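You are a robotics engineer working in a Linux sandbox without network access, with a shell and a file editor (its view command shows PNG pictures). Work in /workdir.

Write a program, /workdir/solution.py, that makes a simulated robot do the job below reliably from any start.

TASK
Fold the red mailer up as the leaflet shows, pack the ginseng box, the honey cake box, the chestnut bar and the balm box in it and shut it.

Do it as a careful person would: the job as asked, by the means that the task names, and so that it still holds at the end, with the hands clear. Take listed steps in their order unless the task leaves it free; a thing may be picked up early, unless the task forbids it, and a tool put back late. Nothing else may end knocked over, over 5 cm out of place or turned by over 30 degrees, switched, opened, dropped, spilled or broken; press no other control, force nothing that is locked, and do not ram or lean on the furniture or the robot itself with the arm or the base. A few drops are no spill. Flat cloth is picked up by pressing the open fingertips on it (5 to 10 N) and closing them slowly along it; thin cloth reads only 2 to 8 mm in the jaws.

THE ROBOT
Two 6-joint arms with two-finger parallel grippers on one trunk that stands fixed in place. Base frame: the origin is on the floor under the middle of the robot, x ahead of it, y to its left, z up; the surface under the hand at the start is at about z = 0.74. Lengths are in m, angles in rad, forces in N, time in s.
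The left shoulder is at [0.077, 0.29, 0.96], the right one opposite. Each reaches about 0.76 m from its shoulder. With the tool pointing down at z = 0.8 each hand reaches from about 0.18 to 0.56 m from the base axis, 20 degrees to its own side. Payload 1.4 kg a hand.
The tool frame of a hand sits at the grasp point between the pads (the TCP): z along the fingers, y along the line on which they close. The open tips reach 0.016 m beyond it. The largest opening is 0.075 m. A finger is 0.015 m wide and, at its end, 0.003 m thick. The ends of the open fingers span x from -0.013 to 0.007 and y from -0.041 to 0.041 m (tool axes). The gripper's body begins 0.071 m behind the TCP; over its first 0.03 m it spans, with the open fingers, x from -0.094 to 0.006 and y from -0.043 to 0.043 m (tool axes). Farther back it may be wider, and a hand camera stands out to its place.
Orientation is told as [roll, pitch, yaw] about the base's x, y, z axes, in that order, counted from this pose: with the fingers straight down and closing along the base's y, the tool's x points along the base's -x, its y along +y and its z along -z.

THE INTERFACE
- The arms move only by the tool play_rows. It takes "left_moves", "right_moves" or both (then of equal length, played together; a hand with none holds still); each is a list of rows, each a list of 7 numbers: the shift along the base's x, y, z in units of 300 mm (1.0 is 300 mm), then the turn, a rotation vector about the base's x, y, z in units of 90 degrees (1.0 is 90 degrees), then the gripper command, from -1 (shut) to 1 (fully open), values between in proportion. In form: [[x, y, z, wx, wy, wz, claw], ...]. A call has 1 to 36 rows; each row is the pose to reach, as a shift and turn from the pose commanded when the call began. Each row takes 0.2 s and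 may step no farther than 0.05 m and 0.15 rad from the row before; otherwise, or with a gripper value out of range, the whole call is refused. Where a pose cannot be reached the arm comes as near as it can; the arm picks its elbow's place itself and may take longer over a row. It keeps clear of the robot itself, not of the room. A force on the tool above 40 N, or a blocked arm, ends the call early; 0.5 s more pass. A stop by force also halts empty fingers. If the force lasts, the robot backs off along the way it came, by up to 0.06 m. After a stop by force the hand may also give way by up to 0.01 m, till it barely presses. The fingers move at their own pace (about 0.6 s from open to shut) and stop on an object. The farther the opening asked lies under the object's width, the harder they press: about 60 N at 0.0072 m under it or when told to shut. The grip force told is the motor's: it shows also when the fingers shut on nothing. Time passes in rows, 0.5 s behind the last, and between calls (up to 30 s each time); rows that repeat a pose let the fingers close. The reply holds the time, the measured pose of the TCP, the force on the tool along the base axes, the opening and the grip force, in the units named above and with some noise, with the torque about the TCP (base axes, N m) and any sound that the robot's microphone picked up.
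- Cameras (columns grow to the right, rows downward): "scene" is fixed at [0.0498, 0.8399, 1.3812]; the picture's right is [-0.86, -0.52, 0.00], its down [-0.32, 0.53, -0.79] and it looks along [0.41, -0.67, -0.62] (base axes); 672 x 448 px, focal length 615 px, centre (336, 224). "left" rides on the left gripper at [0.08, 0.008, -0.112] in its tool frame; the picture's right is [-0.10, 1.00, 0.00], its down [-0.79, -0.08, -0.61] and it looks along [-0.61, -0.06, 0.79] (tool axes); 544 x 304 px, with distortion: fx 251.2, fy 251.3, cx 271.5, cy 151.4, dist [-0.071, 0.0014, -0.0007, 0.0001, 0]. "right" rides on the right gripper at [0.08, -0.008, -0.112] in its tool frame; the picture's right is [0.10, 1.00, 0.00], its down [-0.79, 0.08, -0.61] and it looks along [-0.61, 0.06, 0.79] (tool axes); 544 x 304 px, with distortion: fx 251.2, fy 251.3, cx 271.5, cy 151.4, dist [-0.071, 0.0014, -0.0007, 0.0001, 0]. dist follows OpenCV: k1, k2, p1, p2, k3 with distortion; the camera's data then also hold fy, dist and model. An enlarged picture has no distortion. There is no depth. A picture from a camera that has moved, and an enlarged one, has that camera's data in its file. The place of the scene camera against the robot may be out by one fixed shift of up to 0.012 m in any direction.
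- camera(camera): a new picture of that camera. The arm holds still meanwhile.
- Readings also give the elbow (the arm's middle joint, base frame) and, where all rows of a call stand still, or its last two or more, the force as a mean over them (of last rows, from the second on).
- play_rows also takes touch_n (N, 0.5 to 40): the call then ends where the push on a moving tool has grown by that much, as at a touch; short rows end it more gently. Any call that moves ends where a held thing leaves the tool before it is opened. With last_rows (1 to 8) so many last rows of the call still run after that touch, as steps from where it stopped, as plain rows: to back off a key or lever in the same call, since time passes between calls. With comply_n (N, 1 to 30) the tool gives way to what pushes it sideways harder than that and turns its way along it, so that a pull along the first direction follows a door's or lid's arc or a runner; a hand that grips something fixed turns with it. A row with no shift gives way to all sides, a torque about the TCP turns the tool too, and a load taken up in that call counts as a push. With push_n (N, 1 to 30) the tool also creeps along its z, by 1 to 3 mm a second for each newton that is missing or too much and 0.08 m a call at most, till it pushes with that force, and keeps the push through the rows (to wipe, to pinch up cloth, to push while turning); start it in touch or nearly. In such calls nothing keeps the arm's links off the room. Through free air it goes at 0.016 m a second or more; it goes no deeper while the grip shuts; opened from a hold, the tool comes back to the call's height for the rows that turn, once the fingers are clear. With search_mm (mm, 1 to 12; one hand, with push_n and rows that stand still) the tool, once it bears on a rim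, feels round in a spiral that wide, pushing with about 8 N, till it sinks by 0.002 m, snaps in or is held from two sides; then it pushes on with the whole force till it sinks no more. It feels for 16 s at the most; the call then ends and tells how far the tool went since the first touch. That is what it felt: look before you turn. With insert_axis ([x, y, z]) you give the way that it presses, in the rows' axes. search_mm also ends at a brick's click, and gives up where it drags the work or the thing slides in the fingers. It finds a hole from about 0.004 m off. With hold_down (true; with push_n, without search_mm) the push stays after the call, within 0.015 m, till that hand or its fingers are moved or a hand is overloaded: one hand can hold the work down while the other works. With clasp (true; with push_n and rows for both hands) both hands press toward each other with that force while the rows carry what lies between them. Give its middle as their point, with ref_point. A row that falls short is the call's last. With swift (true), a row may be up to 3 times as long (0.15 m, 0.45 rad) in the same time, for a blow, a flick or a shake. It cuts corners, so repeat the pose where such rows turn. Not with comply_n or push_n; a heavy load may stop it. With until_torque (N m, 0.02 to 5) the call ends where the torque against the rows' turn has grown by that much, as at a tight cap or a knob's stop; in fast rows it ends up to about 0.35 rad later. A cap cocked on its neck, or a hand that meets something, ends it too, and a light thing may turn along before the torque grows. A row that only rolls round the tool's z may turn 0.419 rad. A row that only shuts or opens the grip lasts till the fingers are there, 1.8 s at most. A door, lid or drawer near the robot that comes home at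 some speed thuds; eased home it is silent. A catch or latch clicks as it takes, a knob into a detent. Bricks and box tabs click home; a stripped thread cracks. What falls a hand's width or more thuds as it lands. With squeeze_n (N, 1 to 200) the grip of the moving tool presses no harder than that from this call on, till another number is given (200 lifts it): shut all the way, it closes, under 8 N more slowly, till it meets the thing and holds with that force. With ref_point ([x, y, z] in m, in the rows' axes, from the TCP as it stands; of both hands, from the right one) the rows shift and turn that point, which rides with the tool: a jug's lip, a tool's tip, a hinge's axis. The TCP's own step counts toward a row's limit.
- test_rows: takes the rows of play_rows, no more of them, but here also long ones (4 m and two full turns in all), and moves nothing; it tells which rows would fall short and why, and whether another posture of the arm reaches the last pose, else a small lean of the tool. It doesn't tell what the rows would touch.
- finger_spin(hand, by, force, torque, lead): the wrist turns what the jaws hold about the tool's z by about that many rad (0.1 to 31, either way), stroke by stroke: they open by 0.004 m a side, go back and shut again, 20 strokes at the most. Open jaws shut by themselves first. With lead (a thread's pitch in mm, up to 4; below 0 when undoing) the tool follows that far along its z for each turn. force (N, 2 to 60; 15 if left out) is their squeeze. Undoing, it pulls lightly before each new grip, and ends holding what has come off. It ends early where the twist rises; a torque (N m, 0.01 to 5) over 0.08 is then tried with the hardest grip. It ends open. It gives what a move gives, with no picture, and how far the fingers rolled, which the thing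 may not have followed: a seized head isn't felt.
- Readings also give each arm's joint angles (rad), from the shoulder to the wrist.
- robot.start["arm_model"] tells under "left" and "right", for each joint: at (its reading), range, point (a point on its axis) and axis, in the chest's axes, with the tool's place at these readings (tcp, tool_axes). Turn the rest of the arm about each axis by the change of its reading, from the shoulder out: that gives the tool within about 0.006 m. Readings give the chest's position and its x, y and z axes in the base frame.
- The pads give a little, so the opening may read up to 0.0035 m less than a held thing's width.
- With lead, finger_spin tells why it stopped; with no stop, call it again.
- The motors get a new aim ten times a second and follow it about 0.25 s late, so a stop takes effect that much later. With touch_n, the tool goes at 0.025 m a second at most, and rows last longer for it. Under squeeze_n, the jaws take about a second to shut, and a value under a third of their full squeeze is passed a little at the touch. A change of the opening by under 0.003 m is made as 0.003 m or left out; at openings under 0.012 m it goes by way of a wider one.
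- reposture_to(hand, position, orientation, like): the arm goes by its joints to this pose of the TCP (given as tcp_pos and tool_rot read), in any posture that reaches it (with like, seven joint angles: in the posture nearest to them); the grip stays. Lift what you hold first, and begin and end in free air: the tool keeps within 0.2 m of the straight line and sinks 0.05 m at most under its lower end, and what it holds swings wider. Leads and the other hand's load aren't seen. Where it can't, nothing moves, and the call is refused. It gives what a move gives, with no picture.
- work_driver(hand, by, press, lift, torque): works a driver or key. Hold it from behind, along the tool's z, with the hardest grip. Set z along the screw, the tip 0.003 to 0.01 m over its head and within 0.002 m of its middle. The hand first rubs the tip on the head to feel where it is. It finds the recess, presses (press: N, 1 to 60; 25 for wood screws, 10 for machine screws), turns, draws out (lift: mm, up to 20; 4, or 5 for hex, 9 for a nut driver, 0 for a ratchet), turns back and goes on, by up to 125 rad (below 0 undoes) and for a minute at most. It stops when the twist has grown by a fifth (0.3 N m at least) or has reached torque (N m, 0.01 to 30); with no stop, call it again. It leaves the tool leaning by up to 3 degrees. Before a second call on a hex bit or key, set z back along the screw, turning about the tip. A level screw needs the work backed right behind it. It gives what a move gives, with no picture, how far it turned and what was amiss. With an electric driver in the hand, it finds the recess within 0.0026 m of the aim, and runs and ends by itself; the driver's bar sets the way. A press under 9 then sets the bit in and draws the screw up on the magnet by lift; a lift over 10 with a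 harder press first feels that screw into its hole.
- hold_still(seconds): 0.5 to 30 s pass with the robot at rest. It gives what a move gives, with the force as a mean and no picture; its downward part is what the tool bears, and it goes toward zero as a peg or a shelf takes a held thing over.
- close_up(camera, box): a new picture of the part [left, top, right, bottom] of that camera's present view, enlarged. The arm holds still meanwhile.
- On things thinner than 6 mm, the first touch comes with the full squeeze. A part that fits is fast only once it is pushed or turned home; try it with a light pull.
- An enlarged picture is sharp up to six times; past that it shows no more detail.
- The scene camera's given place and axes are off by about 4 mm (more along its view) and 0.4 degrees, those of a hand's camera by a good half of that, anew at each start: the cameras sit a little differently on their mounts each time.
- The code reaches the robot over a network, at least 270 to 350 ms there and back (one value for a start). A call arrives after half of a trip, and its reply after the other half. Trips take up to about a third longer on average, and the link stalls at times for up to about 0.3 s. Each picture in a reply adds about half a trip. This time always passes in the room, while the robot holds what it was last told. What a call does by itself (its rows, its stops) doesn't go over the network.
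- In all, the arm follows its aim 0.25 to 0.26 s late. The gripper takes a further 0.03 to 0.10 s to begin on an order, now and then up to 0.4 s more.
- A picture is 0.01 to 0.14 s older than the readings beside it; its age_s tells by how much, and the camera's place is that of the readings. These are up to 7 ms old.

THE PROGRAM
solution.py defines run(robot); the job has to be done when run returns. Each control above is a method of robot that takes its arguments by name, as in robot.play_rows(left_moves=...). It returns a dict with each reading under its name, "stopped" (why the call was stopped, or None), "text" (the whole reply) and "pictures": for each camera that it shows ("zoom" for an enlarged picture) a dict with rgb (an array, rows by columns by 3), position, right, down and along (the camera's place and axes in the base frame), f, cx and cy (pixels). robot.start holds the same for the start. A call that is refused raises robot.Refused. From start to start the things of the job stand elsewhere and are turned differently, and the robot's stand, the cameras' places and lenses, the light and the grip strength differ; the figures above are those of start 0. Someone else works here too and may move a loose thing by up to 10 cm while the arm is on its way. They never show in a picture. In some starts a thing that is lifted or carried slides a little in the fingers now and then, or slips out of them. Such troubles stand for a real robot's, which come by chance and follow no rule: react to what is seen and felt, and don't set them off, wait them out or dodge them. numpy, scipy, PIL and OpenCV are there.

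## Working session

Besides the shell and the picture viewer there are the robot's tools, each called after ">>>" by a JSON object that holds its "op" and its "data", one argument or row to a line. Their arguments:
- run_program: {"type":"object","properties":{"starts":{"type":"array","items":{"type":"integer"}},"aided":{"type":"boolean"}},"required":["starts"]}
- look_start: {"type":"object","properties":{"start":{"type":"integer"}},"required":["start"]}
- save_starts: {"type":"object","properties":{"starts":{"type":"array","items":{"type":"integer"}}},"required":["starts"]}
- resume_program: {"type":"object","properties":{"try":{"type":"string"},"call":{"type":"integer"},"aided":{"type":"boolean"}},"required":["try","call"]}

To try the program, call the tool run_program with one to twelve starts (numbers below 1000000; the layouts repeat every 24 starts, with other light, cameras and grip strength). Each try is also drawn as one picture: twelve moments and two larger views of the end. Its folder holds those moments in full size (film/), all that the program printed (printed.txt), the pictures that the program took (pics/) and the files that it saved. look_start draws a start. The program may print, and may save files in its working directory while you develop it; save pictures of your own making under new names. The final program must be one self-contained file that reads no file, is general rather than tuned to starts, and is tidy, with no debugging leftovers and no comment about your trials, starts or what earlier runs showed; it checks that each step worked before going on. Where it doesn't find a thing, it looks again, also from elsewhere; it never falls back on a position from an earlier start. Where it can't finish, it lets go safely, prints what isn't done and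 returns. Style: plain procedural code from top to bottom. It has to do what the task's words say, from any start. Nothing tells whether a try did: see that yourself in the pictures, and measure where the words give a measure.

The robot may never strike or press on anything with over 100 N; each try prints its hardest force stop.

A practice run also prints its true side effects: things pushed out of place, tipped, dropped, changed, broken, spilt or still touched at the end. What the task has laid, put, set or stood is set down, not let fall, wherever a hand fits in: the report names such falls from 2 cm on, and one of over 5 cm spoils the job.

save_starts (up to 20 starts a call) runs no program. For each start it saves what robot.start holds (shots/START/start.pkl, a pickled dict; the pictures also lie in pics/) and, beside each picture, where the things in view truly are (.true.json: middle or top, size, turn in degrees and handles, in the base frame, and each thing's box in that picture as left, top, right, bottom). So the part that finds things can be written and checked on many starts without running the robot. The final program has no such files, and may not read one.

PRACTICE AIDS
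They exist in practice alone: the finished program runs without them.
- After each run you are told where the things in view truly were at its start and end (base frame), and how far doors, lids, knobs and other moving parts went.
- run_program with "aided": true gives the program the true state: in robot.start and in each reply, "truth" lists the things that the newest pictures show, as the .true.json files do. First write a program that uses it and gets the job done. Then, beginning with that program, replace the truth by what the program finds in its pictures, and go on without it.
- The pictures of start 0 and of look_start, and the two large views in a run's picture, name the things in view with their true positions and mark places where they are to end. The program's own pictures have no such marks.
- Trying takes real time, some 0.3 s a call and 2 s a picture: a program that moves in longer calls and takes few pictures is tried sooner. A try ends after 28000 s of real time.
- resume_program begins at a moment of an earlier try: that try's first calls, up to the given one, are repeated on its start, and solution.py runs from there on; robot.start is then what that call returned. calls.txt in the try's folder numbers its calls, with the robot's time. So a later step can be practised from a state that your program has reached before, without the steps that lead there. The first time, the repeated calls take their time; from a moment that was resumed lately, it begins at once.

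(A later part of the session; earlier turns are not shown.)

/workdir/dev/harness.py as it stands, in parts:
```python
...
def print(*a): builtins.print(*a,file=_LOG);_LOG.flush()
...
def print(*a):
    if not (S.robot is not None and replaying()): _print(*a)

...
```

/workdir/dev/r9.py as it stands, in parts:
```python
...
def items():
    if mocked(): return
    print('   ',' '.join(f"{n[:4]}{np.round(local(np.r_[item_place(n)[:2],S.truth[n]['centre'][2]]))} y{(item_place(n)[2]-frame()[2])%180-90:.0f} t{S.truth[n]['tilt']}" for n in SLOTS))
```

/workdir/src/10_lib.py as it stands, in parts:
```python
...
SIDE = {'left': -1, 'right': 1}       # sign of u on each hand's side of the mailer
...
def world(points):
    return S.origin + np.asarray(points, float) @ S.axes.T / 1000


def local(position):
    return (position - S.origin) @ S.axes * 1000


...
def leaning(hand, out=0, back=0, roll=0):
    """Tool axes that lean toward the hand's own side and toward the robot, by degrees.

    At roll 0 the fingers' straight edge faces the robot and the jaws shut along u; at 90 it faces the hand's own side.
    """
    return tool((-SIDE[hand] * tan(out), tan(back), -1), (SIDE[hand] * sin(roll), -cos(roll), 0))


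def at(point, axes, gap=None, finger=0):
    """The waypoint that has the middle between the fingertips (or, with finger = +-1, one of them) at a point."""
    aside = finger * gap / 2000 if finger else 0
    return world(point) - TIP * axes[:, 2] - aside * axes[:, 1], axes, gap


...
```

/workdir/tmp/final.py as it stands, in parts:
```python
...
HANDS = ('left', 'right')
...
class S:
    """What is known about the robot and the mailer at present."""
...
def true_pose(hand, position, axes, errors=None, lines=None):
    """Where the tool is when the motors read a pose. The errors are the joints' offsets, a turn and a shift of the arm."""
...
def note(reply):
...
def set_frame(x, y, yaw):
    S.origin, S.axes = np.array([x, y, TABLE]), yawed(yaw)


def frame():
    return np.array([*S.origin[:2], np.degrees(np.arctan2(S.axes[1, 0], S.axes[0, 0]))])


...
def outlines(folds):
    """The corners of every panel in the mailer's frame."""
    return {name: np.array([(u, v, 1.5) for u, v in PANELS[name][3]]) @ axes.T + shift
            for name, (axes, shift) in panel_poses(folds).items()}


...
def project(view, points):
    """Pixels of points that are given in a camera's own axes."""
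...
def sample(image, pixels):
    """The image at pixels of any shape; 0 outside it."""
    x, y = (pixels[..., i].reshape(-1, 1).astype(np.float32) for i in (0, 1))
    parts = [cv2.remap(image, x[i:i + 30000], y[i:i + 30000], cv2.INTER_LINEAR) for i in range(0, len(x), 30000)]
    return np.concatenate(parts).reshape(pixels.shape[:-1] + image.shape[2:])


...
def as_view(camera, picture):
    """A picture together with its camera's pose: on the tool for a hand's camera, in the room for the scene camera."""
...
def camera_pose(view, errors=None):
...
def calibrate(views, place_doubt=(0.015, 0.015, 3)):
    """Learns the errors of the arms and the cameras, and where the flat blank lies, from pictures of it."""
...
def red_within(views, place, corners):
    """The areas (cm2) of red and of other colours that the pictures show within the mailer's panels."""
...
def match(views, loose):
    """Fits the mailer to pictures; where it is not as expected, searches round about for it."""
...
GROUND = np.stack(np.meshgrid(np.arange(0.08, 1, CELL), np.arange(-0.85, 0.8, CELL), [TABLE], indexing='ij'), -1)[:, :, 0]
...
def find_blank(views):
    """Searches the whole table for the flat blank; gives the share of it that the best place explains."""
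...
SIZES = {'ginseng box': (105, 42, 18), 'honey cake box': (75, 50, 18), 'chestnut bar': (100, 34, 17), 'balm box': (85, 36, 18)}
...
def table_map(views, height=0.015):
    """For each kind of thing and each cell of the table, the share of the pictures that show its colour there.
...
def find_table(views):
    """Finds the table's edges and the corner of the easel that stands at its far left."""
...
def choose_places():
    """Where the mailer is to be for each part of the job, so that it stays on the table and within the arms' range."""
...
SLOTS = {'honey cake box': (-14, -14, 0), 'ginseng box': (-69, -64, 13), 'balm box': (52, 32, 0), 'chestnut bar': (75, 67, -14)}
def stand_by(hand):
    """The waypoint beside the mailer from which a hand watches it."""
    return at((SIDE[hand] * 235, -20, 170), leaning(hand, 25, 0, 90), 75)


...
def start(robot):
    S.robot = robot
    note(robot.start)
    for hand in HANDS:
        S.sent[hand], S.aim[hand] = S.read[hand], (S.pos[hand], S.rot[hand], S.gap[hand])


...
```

View /workdir/tmp/m.png

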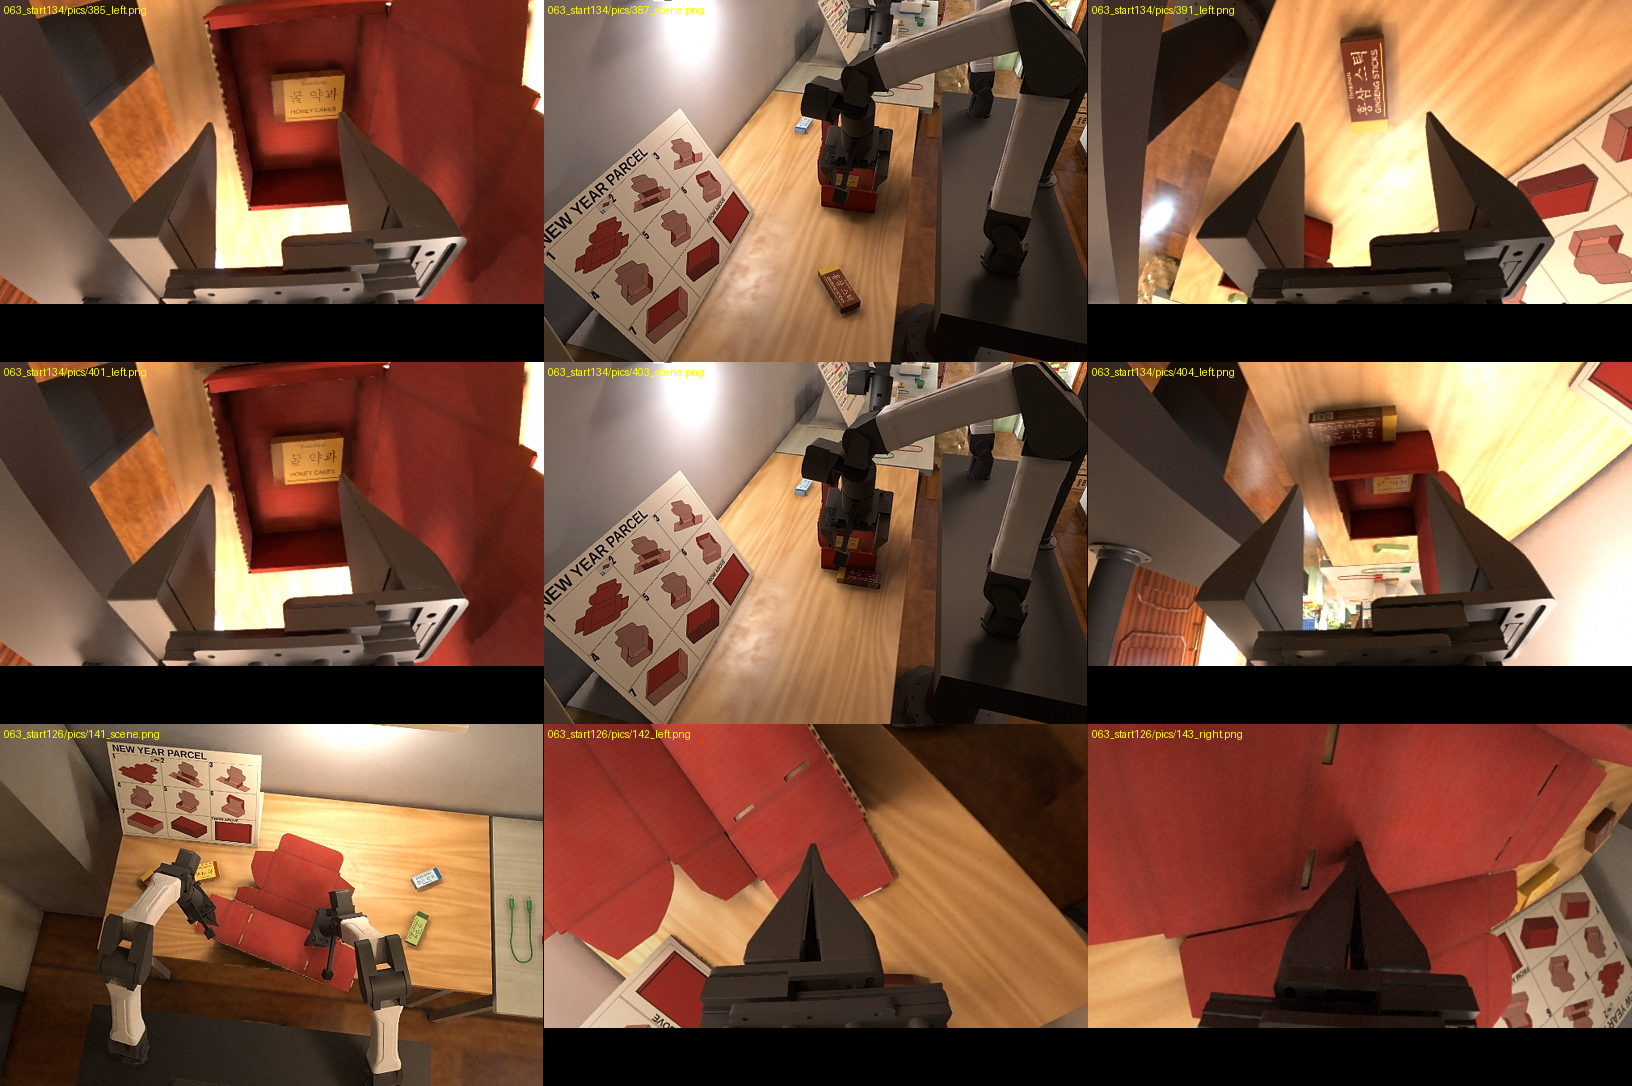

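```bash
cd /workdir; cat runs/063_start126/pics/142_left.json; echo; ls runs/063_start126/pics/*.png | sed 's/.*\///' | tr '\n' ' '; echo; for d in runs/063_*; do echo $d $(stat -c %y $d/pics/$(ls $d/pics | head -1) | cut -c12-19) $(stat -c %y $d/film.png | cut -c12-19); done; cat start0/pics/000_left.json; nproc; sed -n 80,140p dev/harness.py; cat dev/which.py dev/full.py
```

```text
{"position": [0.3526, 0.1441, 0.9779], "right": [-0.5818, 0.7821, -0.2232], "down": [0.6782, 0.618, 0.3976], "along": [0.4489, 0.0799, -0.89], "f": 251.2, "cx": 271.5, "cy": 151.4, "fy": 251.3, "dist": [-0.071, 0.0014, -0.0007, 0.0001, 0], "model": "radial", "age_s": 0.019}
000_left.png 000_right.png 000_scene.png 002_left.png 003_right.png 006_left.png 007_right.png 009_left.png 010_right.png 012_scene.png 014_left.png 015_right.png 016_scene.png 018_left.png 019_right.png 022_left.png 023_right.png 026_left.png 027_right.png 029_left.png 030_right.png 033_left.png 034_right.png 036_left.png 037_right.png 041_left.png 054_left.png 056_left.png 059_left.png 060_right.png 061_scene.png 071_left.png 073_right.png 074_scene.png 084_left.png 085_right.png 086_scene.png 088_left.png 089_right.png 092_left.png 093_right.png 095_left.png 096_right.png 141_scene.png 142_left.png 143_right.png 
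runs/063_start121 00:00:00 00:00:00
runs/063_start122 00:00:00 00:00:00
runs/063_start123 00:00:00 00:00:00
runs/063_start125 00:00:00 00:00:00
runs/063_start126 00:00:00 00:00:00
runs/063_start130 00:00:00 00:00:00
runs/063_start132 00:00:00 00:00:00
runs/063_start134 00:00:00 00:00:00
runs/063_start135 00:00:00 00:00:00
runs/063_start137 00:00:00 00:00:00
runs/063_start138 00:00:00 00:00:00
runs/063_start142 00:00:00 00:00:00
{"position": [0.2297, 0.1344, 1.0886], "right": [0.0991, 0.995, -0.0031], "down": [0.7868, -0.0764, 0.6126], "along": [0.6093, -0.0632, -0.7905], "f": 251.2, "cx": 271.5, "cy": 151.4, "fy": 251.3, "dist": [-0.071, 0.0014, -0.0007, 0.0001, 0], "model": "radial", "age_s": 0.038}2
                for n,l in enumerate(open(d)):
                    k=json.loads(l)
                    if n and abs(k[0]-key[0])<0.6 and len(k)==len(key):
                        e=np.abs(np.subtract(k,key)[1:]).max()+.001*abs(k[0]-key[0])
                        if best is None or e<best[0]-1e-9: best=e,d,n
            assert best[0]<.002,best
            f=open(best[1][:-3]+'pkl','rb');recs=[pickle.load(f) for _ in range(best[2]+1)]
            builtins.print('resumed',best,file=_LOG);s.start=recs[0][1];s.old=recs[1:]
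        s.put('start',s.start)
    def key(s,r): return [r.get('t',0)]+[float(x) for h in HANDS for x in r.get(h+'_tcp_pos',[])]
    def put(s,name,r):
        pickle.dump((name,r),s.f);s.f.flush();s.i.write(json.dumps(s.key(r))+'\n');s.i.flush()
    def __getattr__(s,name):
        def call(**k):
            if s.old:
                n,r=s.old.pop(0)
                if n!=name: builtins.print('REPLAY MISMATCH',s.n,n,name,file=_LOG)
            else: r=getattr(s.r,name)(**k)
            s.n+=1;s.put(name,r);return r
        return call
_start=start
def start(robot): _start(robot if type(robot).__name__=='Mock' else Proxy(robot))
def replaying(): return not mocked() and len(S.robot.old)>0
_print=print
def print(*a):
    if not (S.robot is not None and replaying()): _print(*a)

_survey=survey
def survey():
    _survey()
    if mocked(): return
    tie();print('layout',which(),'table',np.array(S.table)*1e3,'easel',np.array(S.easel)*1e3,*[n[:4]+str(np.round((S.items[n]-item_place(n))[:2]*1e3)) for n in SIZES if n in S.truth])
_calibrate=calibrate
def calibrate(views,*a):
    f=_calibrate(views,*a)
    if a: dbg_look('recal');tie()
    return f
def stepper(name,f):
    def g():
        f();dbg('== '+f.__name__+' t%.0f'%S.reply.get('t',0))
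        if not mocked() and not replaying(): pickle.dump({k:v for k,v in vars(S).items() if k[0]!='_' and k not in('robot','reply')},open(f'state_{S.robot.n}.pkl','wb'))
    return name,g
STEPS=[stepper(*s) for s in STEPS]
def load_state(robot,run,n):
    for k,v in pickle.load(open(f'/workdir/runs/{run}/state_{n}.pkl','rb')).items(): setattr(S,k,v)
    if type(robot).__name__=='Mock':
        S.robot=robot
        for h in HANDS: robot.p[h],robot.R[h]=S.sent[h]
        note(robot.rep())
    else: S.robot=Proxy(robot,n);note(robot.start)
LAY={0: (0.444, -0.078, 23), 1: (0.386, -0.005, -101), 2: (0.298, -0.003, -77), 3: (0.404, 0.015, -120), 4: (0.437, 0.072, -101), 5: (0.389, 0.006, -77), 6: (0.454, -0.11, -108), 7: (0.368, 0.07, -109), 8: (0.316, 0.038, -99), 9: (0.415, -0.005, -101), 10: (0.379, -0.14, -61), 11: (0.357, 0.045, -99), 12: (0.324, -0.07, -90), 13: (0.409, -0.024, -96), 14: (0.371, -0.005, -87), 15: (0.431, -0.093, -108), 16: (0.4, -0.083, -106), 17: (0.433, 0.107, -122), 18: (0.317, -0.143, -85), 19: (0.399, 0.034, -106), 20: (0.408, 0.043, -106), 21: (0.476, -0.199, -114), 22: (0.392, -0.242, -74), 23: (0.379, -0.133, -90)}
def which():
    m=S.truth['red mailer'];return min(LAY,key=lambda s:np.hypot(LAY[s][0]-m['centre'][0],LAY[s][1]-m['centre'][1])+abs(LAY[s][2]-m['yaw'])*0.003)
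```

```bash
cd /workdir; cat src/40_pack.py; grep -n "look('front', 'back')" -B6 -A6 src/30_fold.py | sed -n 1,30p; cat dev/mock.py | head -70
```

```text
# ---------------------------------------------------------------- packing

# The items lie side by side across the base: u where each is lowered, u where it is left, and the tilt that clears the side wall.
SLOTS = {'honey cake box': (-14, -14, 0), 'ginseng box': (-69, -64, 13), 'balm box': (52, 32, 0), 'chestnut bar': (75, 67, -14)}


def stand_by(hand):
    """The waypoint beside the mailer from which a hand watches it."""
    return at((SIDE[hand] * 235, -20, 170), leaning(hand, 25, 0, 90), 75)


def is_inside(name, hand):
    """Looks down into the mailer for an item."""
    travel(**{hand: [at((SIDE[hand] * 60, -20, 140), leaning(hand, 0, 0, 90), 75)]})
    shares = table_map([picture(hand)], 0.021)
    inside = (np.abs(local(GROUND)[..., :2]) < (98, 62)).all(-1)
    area = shares[name][inside].sum() * (CELL * 1000) ** 2 / np.prod(SIZES[name][:2])
    dbg_plan('inside', name, area, *[shares[other][inside].sum() * 16 / np.prod(SIZES[other][:2]) for other in SLOTS])
    return area > 0.1


def put_in(name, hand, place, highest):
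    """Sets a gripped item down in its slot, well clear of the tuck flap's way, or takes it back if it comes to rest too high."""
    lowered, final, tilt = SLOTS[name]

    def inside(u, z, v=5, tilt=tilt):
        return at((u, v, z), turn(S.axes @ (0, np.radians(tilt), 0)) @ leaning(hand, 0, 28, 0))

    def carry(*path, step=35):
        return go(hand, *path, step=step, carrying=True) and S.gap[hand] > 25

    way = over(place, 30, 28), inside(SIDE[hand] * 205, 34, -30, 0), inside(SIDE[hand] * 175, 95, -32, 0), inside(lowered, 95, -25)
    if carry(*way, inside(lowered, 85)) and carry(inside(lowered, 40), step=20):
        dbg('carried', hand)
        level = touch_down(hand, depth=2)
        dbg('floor', hand)
        if level < highest:
            go(hand, inside(lowered, level + 2), inside(final, level + 1, 12, tilt * 0.7), step=3, rest=1)
            jaws(hand, S.gap[hand] + 5, rest=2, squeeze_n=200)
            go(hand, inside(final, level + 22, 12, tilt * 0.7), step=8)
            go(hand, inside(final, 110, -10, tilt * 0.7))
            return
    if S.gap[hand] > 25 and carry(by((0, 0, max(0, 95 - tip(hand)[2])), hand), *way[2::-1]):
        touch_down(hand, 2.5, depth=-4)
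    dbg('lost', hand)
    S.items[name] = np.array([*world(tip(hand))[:2], place[2]])
    release(hand, S.gap[hand] + 8, max(40, 110 - tip(hand)[2]))


def pack(name):
    for attempt in range(4):
        look('lid', 'left wing', 'right wing')
        set_aside(name, free_space([(frame(), [rectangle(330, 220)])]))
        hand = hand_for(name)
        place = packing_grip(hand, S.items[name])[0]
        if take(name, place, 28, spare=22 - 10 * (attempt % 2)):
            put_in(name, hand, place, 24 + 5 * attempt)
        packed = (np.abs(tip(hand)[:2]) < (130, 90)).all() and is_inside(name, hand)
        dbg_items()
        travel(**{hand: [stand_by(hand)]})
        if packed:
            del S.items[name]
            return
    raise Failed(f'the {name} could not be packed')


def pack_all():
    travel(**{hand: [by((0, -20, 45), hand), stand_by(hand)] for hand in HANDS})
    for name in SLOTS:
        pack(name)
96-    dbg('flat', *HANDS)
97-    lift_off('left', height=12)
98-    go('left', at((u, -70, 52), upright, 55, -1), at((u, -66.5, 52), upright), at((u, -66.5, 100), upright), step=20)
99-    aside = leaning('left', 20, 0, -55)
100-    travel(left=[at((-165, -20, 100), aside, 0)])
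101-    S.folds.update(front=82, back=35, lid=0)
102:    look('front', 'back')
103-    press_on('left', (-163, -20), aside, approach=100)
104-    lift_off('right', height=60)
105-
106-
107-def raise_back(most):
108-    """Turns the lid over like a page, so that the back wall springs back upright."""
--
122-    push('right', (0, -3, -11), rounds=3)
123-    wait(20)
124-    dbg('pressed', *HANDS)
125-    lift_off('right', height=12)
126-    go('right', *[page(angle, 100, 85) for angle in (125, 110, 95, 78)], page(72, 115, 190), at((200, 0, 160), page(0, 0)[1]), step=25)
127-    S.folds.update(back=82)
128:    look('front', 'back')
129-
130-
131-def raise_walls():
132-    for newtons, back in ((8, -1), (9, -2), (9.5, 1), (7, 0), (10, 0), (8, -3), (9, 1), (7, -2), (9.5, -1)):
133-        if prise_up_front(newtons, back):
134-            break
--
155-    """Takes the front wall between the fingers, and slides the mailer by it to a place if one is given."""
156-    for _ in range(3):
"""dry run: python3 dev/mock.py x y yaw  -> reach margins / arm gaps of solution.py per dbg tag"""
import sys,os,numpy as np
os.chdir('/workdir/tmp')
G={};exec(open('/workdir/solution.py').read(),G);K={'np':np};exec(open('/workdir/dev/kin.py').read(),K);exec(open('/workdir/dev/coll.py').read(),K)
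from scipy.spatial.transform import Rotation as Rot
DOWN=np.diag([-1.,1,-1])
HP=np.array([(x,y,z) for x in(-94,6) for y in(-43,43) for z in(-55,-101)]+[(x,y,z) for x in(73,97) for y in(-20,20) for z in(-130,-106)]+[(0,-40,16),(0,40,16)])/1e3
class Mock:
    mock=1;hold={}
    class Refused(Exception): pass
    def __init__(s,x,y,yaw):
        s.p={'left':np.array([.31,.2,.97]),'right':np.array([.34,-.2,.95])};s.R={h:DOWN for h in s.p};s.o={h:.075 for h in s.p};s.t=0;s.m=(x,y,yaw);s.w={};s.start=s.rep()
    def rep(s,stop=None):
        r={'t':round(s.t),'stopped':stop,'text':'','truth':[dict(name='red mailer',centre=[*s.m[:2],.741],yaw=s.m[2],tilt=0)]}
        for h in s.p: r.update({h+'_tcp_pos':s.p[h],h+'_tool_rot':Rot.from_matrix(s.R[h]@DOWN.T).as_euler('xyz'),h+'_ft_force':np.zeros(3),h+'_opening':s.o[h],h+'_torque':np.zeros(3)})
        return r
    def rec(s,k,v,info=''):
        if k not in s.w or v<s.w[k][0]: s.w[k]=(v,info)
    def check(s):
        C={}
        for h in s.p:
            q,_,sp=K['ik'](h,s.p[h],s.R[h]);L=K['LIM'];m=np.minimum(q-L[:,0],L[:,1]-q);s.rec(h[0]+'near',516.2-sp*1e3-180);m[2]=1
            s.rec(h[0]+'J',np.degrees(m.min()),f'j{m.argmin()+1}');s.rec(h[0]+'reach',sp*1e3);C[h]=K['caps'](h,s.p[h],s.R[h])
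            if G['S'].table:
                for i,r in ((2,.055),(3,.04)): s.rec('room',(G['room'](np.array(C[h][i])).min()-r)*1e3,h[0]+str(i))
                s.rec('room',G['room'](s.p[h]+HP@s.R[h].T).min()*1e3,h[0]+'hand')
            for i,r in ((2,.066),(3,.044),(4,.04),(5,.018)):
                for P in C[h][i]: s.rec('slab',(np.hypot(max(P[0]-.161,0),max(P[2]-.876,0))-r)*1e3,h[0]+str(i))
        r=[.06,.075,.072,.046,.04,.018,.012]
        for i in range(7):
            for j in range(7): s.rec('arms',(K["segd"](*C["left"][i],*C["right"][j])-r[i]-r[j]+(.03 if max(i,j)<2 else -.022 if 5 in(i,j) else 0))*1e3,f'{i}{j}')
    def play_rows(s,touch_n=None,**k):
        b={h:(s.p[h],s.R[h]) for h in s.p};hs=[h for h in s.p if h+'_moves' in k];s.t+=.85
        for i in range(len(k[hs[0]+'_moves'])):
            s.t+=.2
            for h in hs:
                p0,R0=s.p[h],s.R[h]
                w=np.array(k[h+'_moves'][i]);s.p[h]=b[h][0]+w[:3]*.3;s.R[h]=Rot.from_rotvec(w[3:6]*np.pi/2).as_matrix()@b[h][1];s.o[h]=max((w[6]+1)*.0375,s.hold.get(h,.0025))
                assert np.linalg.norm(s.p[h]-p0)<.05 and Rot.from_matrix(s.R[h]@R0.T).magnitude()<.149
            s.check()
            T={h:G['true_pose'](h,s.p[h],s.R[h]) for h in hs} if touch_n else 0
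            if touch_n and any((T[h][0]+.016*T[h][1][:,2])[2]-abs(T[h][1][2,1])*s.o[h]/2<.743 for h in hs): return s.rep('changed by as much')
            if touch_n and k.get('none'): pass
        if 'left_moves' in k or 1: G['S'].clicks+=1
        return s.rep()
    def hold_still(s,seconds): s.t+=seconds;return s.rep()
def dbg(tag,*h):
    R=G['S'].robot;lim=dict(lJ=6,rJ=6,lreach=12,rreach=12,lnear=-99,rnear=-99,slab=10,arms=22,room=10)
    bad=' '.join(f'{k}={v:.0f}{"("+i+")" if i else ""}' for k,(v,i) in R.w.items() if v<lim[k] or 'all' in sys.argv)
    if bad and tag!='survey': print(f'  {tag}: {bad}')
    R.w={}
import pickle,time
L=pickle.load(open('/workdir/dev/layouts.pkl','rb'));S=G['S']
G['dbg']=dbg;G['print']=lambda *a:print(' ',*a) if str(a[0]).startswith(('Stop','plan')) and (a[0]!='plan' or 'plan' in sys.argv) else None
OFF=[float(a[4:]) for a in sys.argv if a.startswith('off=')] or [0]
def survey():
    for h in G['HANDS']: S.errors[h][3]=np.radians(OFF[0]);S.aim[h]=(*G['true_pose'](h,*S.sent[h]),75)
    S.table,S.easel,S.items,S.folds=lay['table'],lay['easel'],{n:p.copy() for n,p in lay['items'].items()},{};G['set_frame'](*lay['blank']);G['high_pictures'](G['HIGH_LOOKS']);G['low_pictures'](G['LOW_LOOKS']);dbg('survey')
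_take=G['take'];_jaws=G['jaws']
def take(name,*a,**k):
    Mock.hold={G['hand_for'](name):G['SIZES'][name][1]/1e3};return _take(name,*a,**k)
_pf=G['pinch_front'];_pr=G['prise_up_front']
def free(f):
    def g(*a): Mock.hold={};return f(*a)
    return g
G.update(survey=survey,picture=lambda c:None,calibrate=lambda *a:None,match=lambda *a:None,table_map=lambda *a:None,take=take,pinch_front=free(_pf),prise_up_front=free(_pr),
  spot_item=lambda n,s:(1,S.items[n]),fit_item=lambda n,v,p:(1,p),is_inside=lambda n,h:G['travel'](**{h:[G['at']((G['SIDE'][h]*60,-20,140),G['leaning'](h,0,0,90),75)]}) or 1)
for i in [int(a) for a in sys.argv[1:] if a.isdigit() and __name__=='__main__']:
    lay=L[i];t0=time.time();S.table=None;S.pressing={};R=Mock(*lay['blank']);print('layout',i);G['run'](R);dbg('end');print('  time',round(R.t),'cpu',round(time.time()-t0),*[np.round(np.multiply(S.places[k],(1e3,1e3,1))) for k in('prising','walls')])
```

```bash
cd /workdir; cat > dev/off.py <<'E'
import sys,glob,os,json,pickle,numpy as np
from PIL import Image
G={};exec(open(os.environ.get('SOL','/workdir/tmp/final.py')).read(),G);globals().update({k:v for k,v in G.items() if k[0]!='_'})
st=pickle.load(open(sorted(glob.glob('/workdir/shots/*/start.pkl'))[0],'rb'));note(st)
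MOUNT={}
for h in HANDS:
    p=st['pictures'][h];A=np.stack([p['right'],p['down'],p['along']],1);MOUNT[h]=((p['position']-S.read[h][0])@S.read[h][1],S.read[h][1].T@A)
def pics(d): return sorted((int(os.path.basename(p).split('_')[0]),os.path.basename(p).split('_')[1][:-4],p) for p in glob.glob(d+'/pics/*.png'))
def load(p):
    j=json.load(open(p[:-3]+'json'));j={k:np.array(v) if isinstance(v,list) else v for k,v in j.items()};j['rgb']=np.array(Image.open(p).convert('RGB'));return j
def pose(c,p):
    j=json.load(open(p[:-3]+'json'));A=np.stack([j['right'],j['down'],j['along']],1);u,_,v=np.linalg.svd(A);R=u@v@MOUNT[c][1].T
    S.read[c]=(np.array(j['position'])-R@MOUNT[c][0],R);S.pos[c],S.rot[c]=true_pose(c,*S.read[c])
def view(P,n,gap=75):
    for h in HANDS:
        m,c,p=min((x for x in P if x[1]==h),key=lambda x:abs(x[0]-n+.1));pose(h,p);S.gap[h]=gap
    m,c,p=[x for x in P if x[0]==n][0];return as_view(c,load(p))
def cal(d):
    P=pics(d);S.errors={'left':np.zeros(18),'right':np.zeros(18),'scene':np.zeros(6)};S.doubt=None;S.folds={}
    ns=[x[0] for x in P if x[0]>0][:22];vs=[view(P,n) for n in ns];find_blank(vs[:10]);calibrate(vs);find_table(vs);return P
E
cat > tmp/o126.py <<'E'
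exec(open('/workdir/dev/off.py').read())
P=cal('/workdir/runs/063_start126');choose_places();print(frame(),S.places)
set_frame(*S.places['prising']);match([view(P,n) for n in(84,85,86)],());print(frame())
calibrate([view(P,n) for n in(88,89,92,93,95,96)],(0.004,0.004,1));print(frame())
vs=[view(P,n,0) for n in(141,142,143)]
for place in [S.places['walls'],(0.406,-0.018,-105),(0.4,-0.02,-100),(0.39,-0.02,-100),(0.41,-0.01,-100),(0.4,-0.03,-102)]:
    set_frame(*place);S.folds=dict(front=82,back=35,lid=0);q=match(vs,('front','back'));print(np.round(place,3),np.round(frame(),3),{k:round(v) for k,v in S.folds.items()},round(q,3))
vs=[dict(v,pose=camera_pose(v)) for v in vs]
for a in range(0,131,10): print(a,red_within(vs,frame(),outlines({**S.folds,'front':a}).values()).round(1))
E
cat > tmp/oin.py <<'E'
exec(open('/workdir/dev/off.py').read())
import cv2
rows=[]
for d in sorted(glob.glob('/workdir/runs/06[23]_start*')):
    if d.endswith('126'): continue
    P=pics(d);nums={x[0] for x in P};lone=[x for x in P if x[1]!='scene' and x[0]-1 not in nums and x[0]+1 not in nums]
    out=[]
    for n,c,p in lone:
        pose(c,p)
        if abs(S.read[c][0][2]-0.896)<0.02 and abs(S.read[c][0][1])<0.12 and n>300: out.append((n,c,p))
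    print(d[-3:],[(n,c[0]) for n,c,p in out]);rows.append((d,out))
pickle.dump(rows,open('/workdir/tmp/inpics.pkl','wb'))
E
(time python3 tmp/o126.py) > tmp/o126.txt 2>&1 & python3 tmp/oin.py; wait; cat tmp/o126.txt
```

```text
120 [(457, 'l'), (476, 'l'), (511, 'r'), (530, 'r')]
124 [(410, 'l'), (430, 'l'), (449, 'r'), (468, 'r')]
127 [(397, 'l'), (418, 'l'), (437, 'r'), (456, 'r')]
128 [(431, 'l'), (450, 'l'), (469, 'r'), (488, 'r')]
129 [(376, 'l'), (395, 'l'), (414, 'r'), (434, 'r')]
131 [(414, 'l'), (434, 'l'), (454, 'r'), (474, 'r')]
133 [(405, 'l'), (439, 'l'), (458, 'r'), (478, 'r')]
136 [(539, 'l'), (559, 'l'), (578, 'r'), (597, 'r')]
139 [(376, 'l'), (395, 'l'), (415, 'r'), (434, 'r')]
140 [(407, 'l'), (426, 'l'), (446, 'r'), (466, 'r')]
141 [(399, 'l'), (418, 'l'), (449, 'r'), (469, 'r')]
143 [(407, 'l'), (427, 'l'), (447, 'r'), (479, 'r')]
121 [(386, 'l'), (406, 'l'), (437, 'r'), (456, 'r')]
122 [(410, 'l'), (430, 'l'), (449, 'r'), (468, 'r')]
123 [(376, 'l'), (396, 'l'), (415, 'r'), (435, 'r')]
125 [(437, 'l'), (457, 'l'), (477, 'r'), (496, 'r')]
130 [(377, 'l'), (398, 'l'), (460, 'r'), (479, 'r')]
132 [(403, 'l'), (422, 'l'), (441, 'r'), (460, 'r')]
134 [(385, 'l'), (401, 'l'), (420, 'r'), (440, 'r')]
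135 [(382, 'l'), (402, 'l'), (438, 'r'), (475, 'r')]
137 [(400, 'l'), (419, 'l'), (439, 'r'), (459, 'r')]
138 [(455, 'l'), (474, 'l'), (493, 'r'), (509, 'r'), (515, 'r'), (542, 'r')]
142 [(499, 'l'), (518, 'l'), (537, 'r'), (558, 'r')]
[   0.45392628   -0.11332294 -108.12007165] {'prising': array([ 4.12e-01, -2.00e-02, -1.02e+02]), 'walls': array([ 3.94e-01, -2.00e-02, -1.00e+02]), 'ears': (np.float64(0.3740000000000002), -0.01, -86), 'sides': (np.float64(0.40900000000000025), -0.01, -88), 'lid': (np.float64(0.40200000000000025), 0.01, -94)}
[ 4.22525226e-01 -2.74623194e-02 -1.03037644e+02]
[ 4.22683847e-01 -2.73325804e-02 -1.03130105e+02]
[ 3.94e-01 -2.00e-02 -1.00e+02] [ 4.09000e-01 -2.00000e-02 -1.06222e+02] {'front': 0, 'back': 38, 'lid': 0} 0.023
[ 4.06e-01 -1.80e-02 -1.05e+02] [ 4.09000e-01 -2.00000e-02 -1.06227e+02] {'front': 10, 'back': 38, 'lid': 0} 0.024
[ 4.e-01 -2.e-02 -1.e+02] [ 4.09000e-01 -2.10000e-02 -1.06162e+02] {'front': 0, 'back': 38, 'lid': 0} 0.024
[ 3.9e-01 -2.0e-02 -1.0e+02] [ 4.09000e-01 -2.00000e-02 -1.06223e+02] {'front': 10, 'back': 38, 'lid': 0} 0.024
[ 4.1e-01 -1.0e-02 -1.0e+02] [ 4.09000e-01 -2.00000e-02 -1.06202e+02] {'front': 0, 'back': 38, 'lid': 0} 0.024
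[ 4.00e-01 -3.00e-02 -1.02e+02] [ 4.10000e-01 -2.10000e-02 -1.05934e+02] {'front': 0, 'back': 38, 'lid': 0} 0.023
0 [2491.4   59.1]
10 [2490.7   59.5]
20 [2485.2   58.5]
30 [2483.8   58. ]
40 [2479.5   56.9]
50 [2474.8   55.2]
60 [2471.9   51.9]
70 [2468.6   49.4]
80 [2462.2   49. ]
90 [2458.5   48.9]
100 [2446.8   48. ]
110 [2446.8   51.2]
120 [2447.    51.3]
130 [2447.4   50. ]

real	1m3.462s
user	1m3.718s
sys	0m0.686s
```

```bash
cd /workdir; cat > tmp/oin2.py <<'E'
exec(open('/workdir/dev/off.py').read())
import cv2
rows=pickle.load(open('/workdir/tmp/inpics.pkl','rb'))
set_frame(0.38,0,-90);L=local(GROUND);inside=(np.abs(L[...,:2])<(98,62)).all(-1)
def nominal(c,p):
    for h in HANDS:
        w=at((SIDE[h]*60,-20,140),leaning(h,0,0,90),75) if h==c else stand_by(h)
        S.read[h]=w[:2];S.pos[h],S.rot[h]=w[:2];S.gap[h]=75
    j=load(p);A=S.read[c][1]@MOUNT[c][1];j.update(position=S.read[c][0]+S.read[c][1]@MOUNT[c][0],right=A[:,0],down=A[:,1],along=A[:,2]);return as_view(c,j)
tiles=[]
for d,out in rows:
    line=d[-3:];row=[]
    for n,c,p in out:
        v=nominal(c,p);sh=table_map([v],0.021)
        u,w=np.meshgrid(np.arange(-100,101,1.),np.arange(-62,63,1.));pos,ax=camera_pose(v)
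        px=project(v,(world(np.stack([u,w,u*0+21],-1))-pos)@ax);rgb=sample(v['rgb'],px).astype(np.float32);cl=sample(v['clear'],px)
        pr=(rgb[...,1]>0.52*rgb[...,0])*(cl>0.9)*(rgb[...,0]>35)
        line+=' |'+c[0]+' '+' '.join('%.2f'%(sh[k][inside].sum()*16/np.prod(SIZES[k][:2])) for k in SLOTS)+' p%4d'%pr[:,:52].sum()
        t=rgb.astype(np.uint8).copy();t[cl<0.9]//=2;row.append(t)
    print(line);tiles.append(np.hstack((row+[row[0]*0]*4)[:4] if len(row)<5 else row[2:6]))
tiles+=[tiles[0]*0]*(len(tiles)%2);h=len(tiles)//2
Image.fromarray(np.hstack([np.vstack(tiles[:h]),np.vstack(tiles[h:])])).save('/workdir/tmp/m.png')
E
python3 tmp/oin2.py
```

```text
120 |l 0.58 1.06 0.00 0.00 p   0 |l 0.68 1.96 0.00 0.00 p1272 |r 1.15 1.63 0.95 0.00 p1149 |r 1.06 1.77 0.94 0.84 p1046
124 |l 0.74 0.93 0.00 0.00 p   0 |l 0.94 1.72 0.00 0.00 p2904 |r 0.90 1.71 0.85 0.01 p 913 |r 0.84 1.84 0.83 0.75 p 816
127 |l 0.68 0.93 0.00 0.00 p   0 |l 0.81 1.89 0.00 0.00 p2067 |r 1.11 1.78 0.92 0.00 p1170 |r 1.02 1.79 0.98 0.79 p1191
128 |l 0.65 0.92 0.00 0.00 p   0 |l 0.77 1.96 0.00 0.00 p1483 |r 1.09 1.73 0.89 0.00 p1283 |r 1.05 1.72 0.93 0.76 p1230
129 |l 0.62 0.52 0.00 0.00 p   0 |l 0.82 1.52 0.00 0.00 p2149 |r 0.84 1.80 0.90 0.00 p 941 |r 0.81 1.93 0.91 0.71 p 985
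131 |l 0.56 0.96 0.00 0.00 p   0 |l 0.70 1.86 0.00 0.00 p2186 |r 0.82 1.83 0.93 0.00 p 466 |r 0.77 1.87 0.94 0.76 p 508
133 |l 0.63 0.84 0.00 0.00 p   0 |l 0.72 1.80 0.00 0.00 p1417 |r 1.02 1.93 0.92 0.00 p1332 |r 0.97 1.88 0.96 0.79 p1330
136 |l 0.63 0.83 0.00 0.00 p   0 |l 0.78 1.46 0.00 0.00 p1917 |r 1.00 1.50 0.84 0.00 p1314 |r 0.94 1.62 0.86 0.67 p1246
139 |l 0.52 1.04 0.00 0.00 p   0 |l 0.73 1.60 0.00 0.00 p1952 |r 0.84 2.07 0.93 0.00 p 773 |r 0.78 2.01 0.94 0.79 p 738
140 |l 0.55 1.82 0.00 0.00 p   0 |l 0.64 2.47 0.00 0.00 p2084 |r 1.05 1.68 0.91 0.00 p1228 |r 0.99 1.73 0.94 0.83 p1160
141 |l 0.69 0.51 0.00 0.00 p   0 |l 0.79 1.35 0.00 0.00 p2330 |r 0.91 1.78 0.91 0.00 p 717 |r 0.84 1.77 0.92 0.67 p 733
143 |l 0.58 0.73 0.00 0.00 p   0 |l 0.69 1.69 0.00 0.00 p1523 |r 0.96 1.84 0.90 0.00 p1498 |r 0.85 1.89 0.92 0.71 p1490
121 |l 0.70 0.99 0.00 0.00 p   0 |l 0.81 1.91 0.00 0.00 p1627 |r 1.11 1.88 0.93 0.00 p1249 |r 1.01 1.78 0.94 0.77 p1242
122 |l 0.51 0.85 0.00 0.00 p   0 |l 0.65 1.73 0.00 0.00 p1683 |r 0.83 2.00 0.91 0.00 p 652 |r 0.79 1.95 0.95 0.77 p 814
123 |l 0.51 0.51 0.00 0.00 p   0 |l 0.72 1.44 0.00 0.00 p2010 |r 1.02 1.77 0.91 0.00 p 760 |r 0.90 1.73 0.95 0.81 p 721
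125 |l 0.64 1.01 0.00 0.00 p   0 |l 0.73 1.95 0.00 0.00 p1478 |r 1.05 1.78 0.89 0.00 p1018 |r 0.95 1.95 0.90 0.68 p1062
130 |l 0.53 0.74 0.00 0.00 p   0 |l 0.66 1.65 0.00 0.00 p1498 |r 1.11 1.68 0.93 0.01 p1467 |r 1.03 1.69 0.97 0.78 p1547
132 |l 0.67 0.73 0.00 0.00 p   0 |l 0.77 1.63 0.00 0.00 p1567 |r 0.80 1.89 0.90 0.00 p 414 |r 0.86 1.76 0.94 0.72 p 375
134 |l 0.48 0.81 0.00 0.00 p   0 |l 0.49 0.78 0.00 0.00 p   0 |r 0.79 1.16 0.89 0.00 p   0 |r 0.69 1.25 0.94 0.77 p   0
135 |l 0.74 0.67 0.00 0.00 p   0 |l 0.94 1.45 0.00 0.00 p1754 |r 1.12 1.50 0.90 0.00 p1358 |r 1.04 1.64 0.94 0.72 p1482
137 |l 0.81 0.76 0.00 0.00 p   0 |l 0.94 1.73 0.00 0.00 p1960 |r 1.10 1.74 0.89 0.00 p1402 |r 1.00 1.79 0.90 0.78 p1294
138 |l 0.75 0.78 0.00 0.00 p   0 |l 0.90 1.66 0.00 0.00 p1988 |r 0.94 1.80 0.82 0.00 p 751 |r 0.92 1.80 0.84 0.01 p 705 |r 0.06 0.79 0.08 0.37 p5343 |r 0.83 1.80 0.83 0.64 p 573
142 |l 0.61 1.13 0.00 0.00 p   0 |l 0.70 1.74 0.00 0.00 p1694 |r 1.00 1.76 0.84 0.00 p1380 |r 0.98 1.67 0.91 0.60 p1506
```

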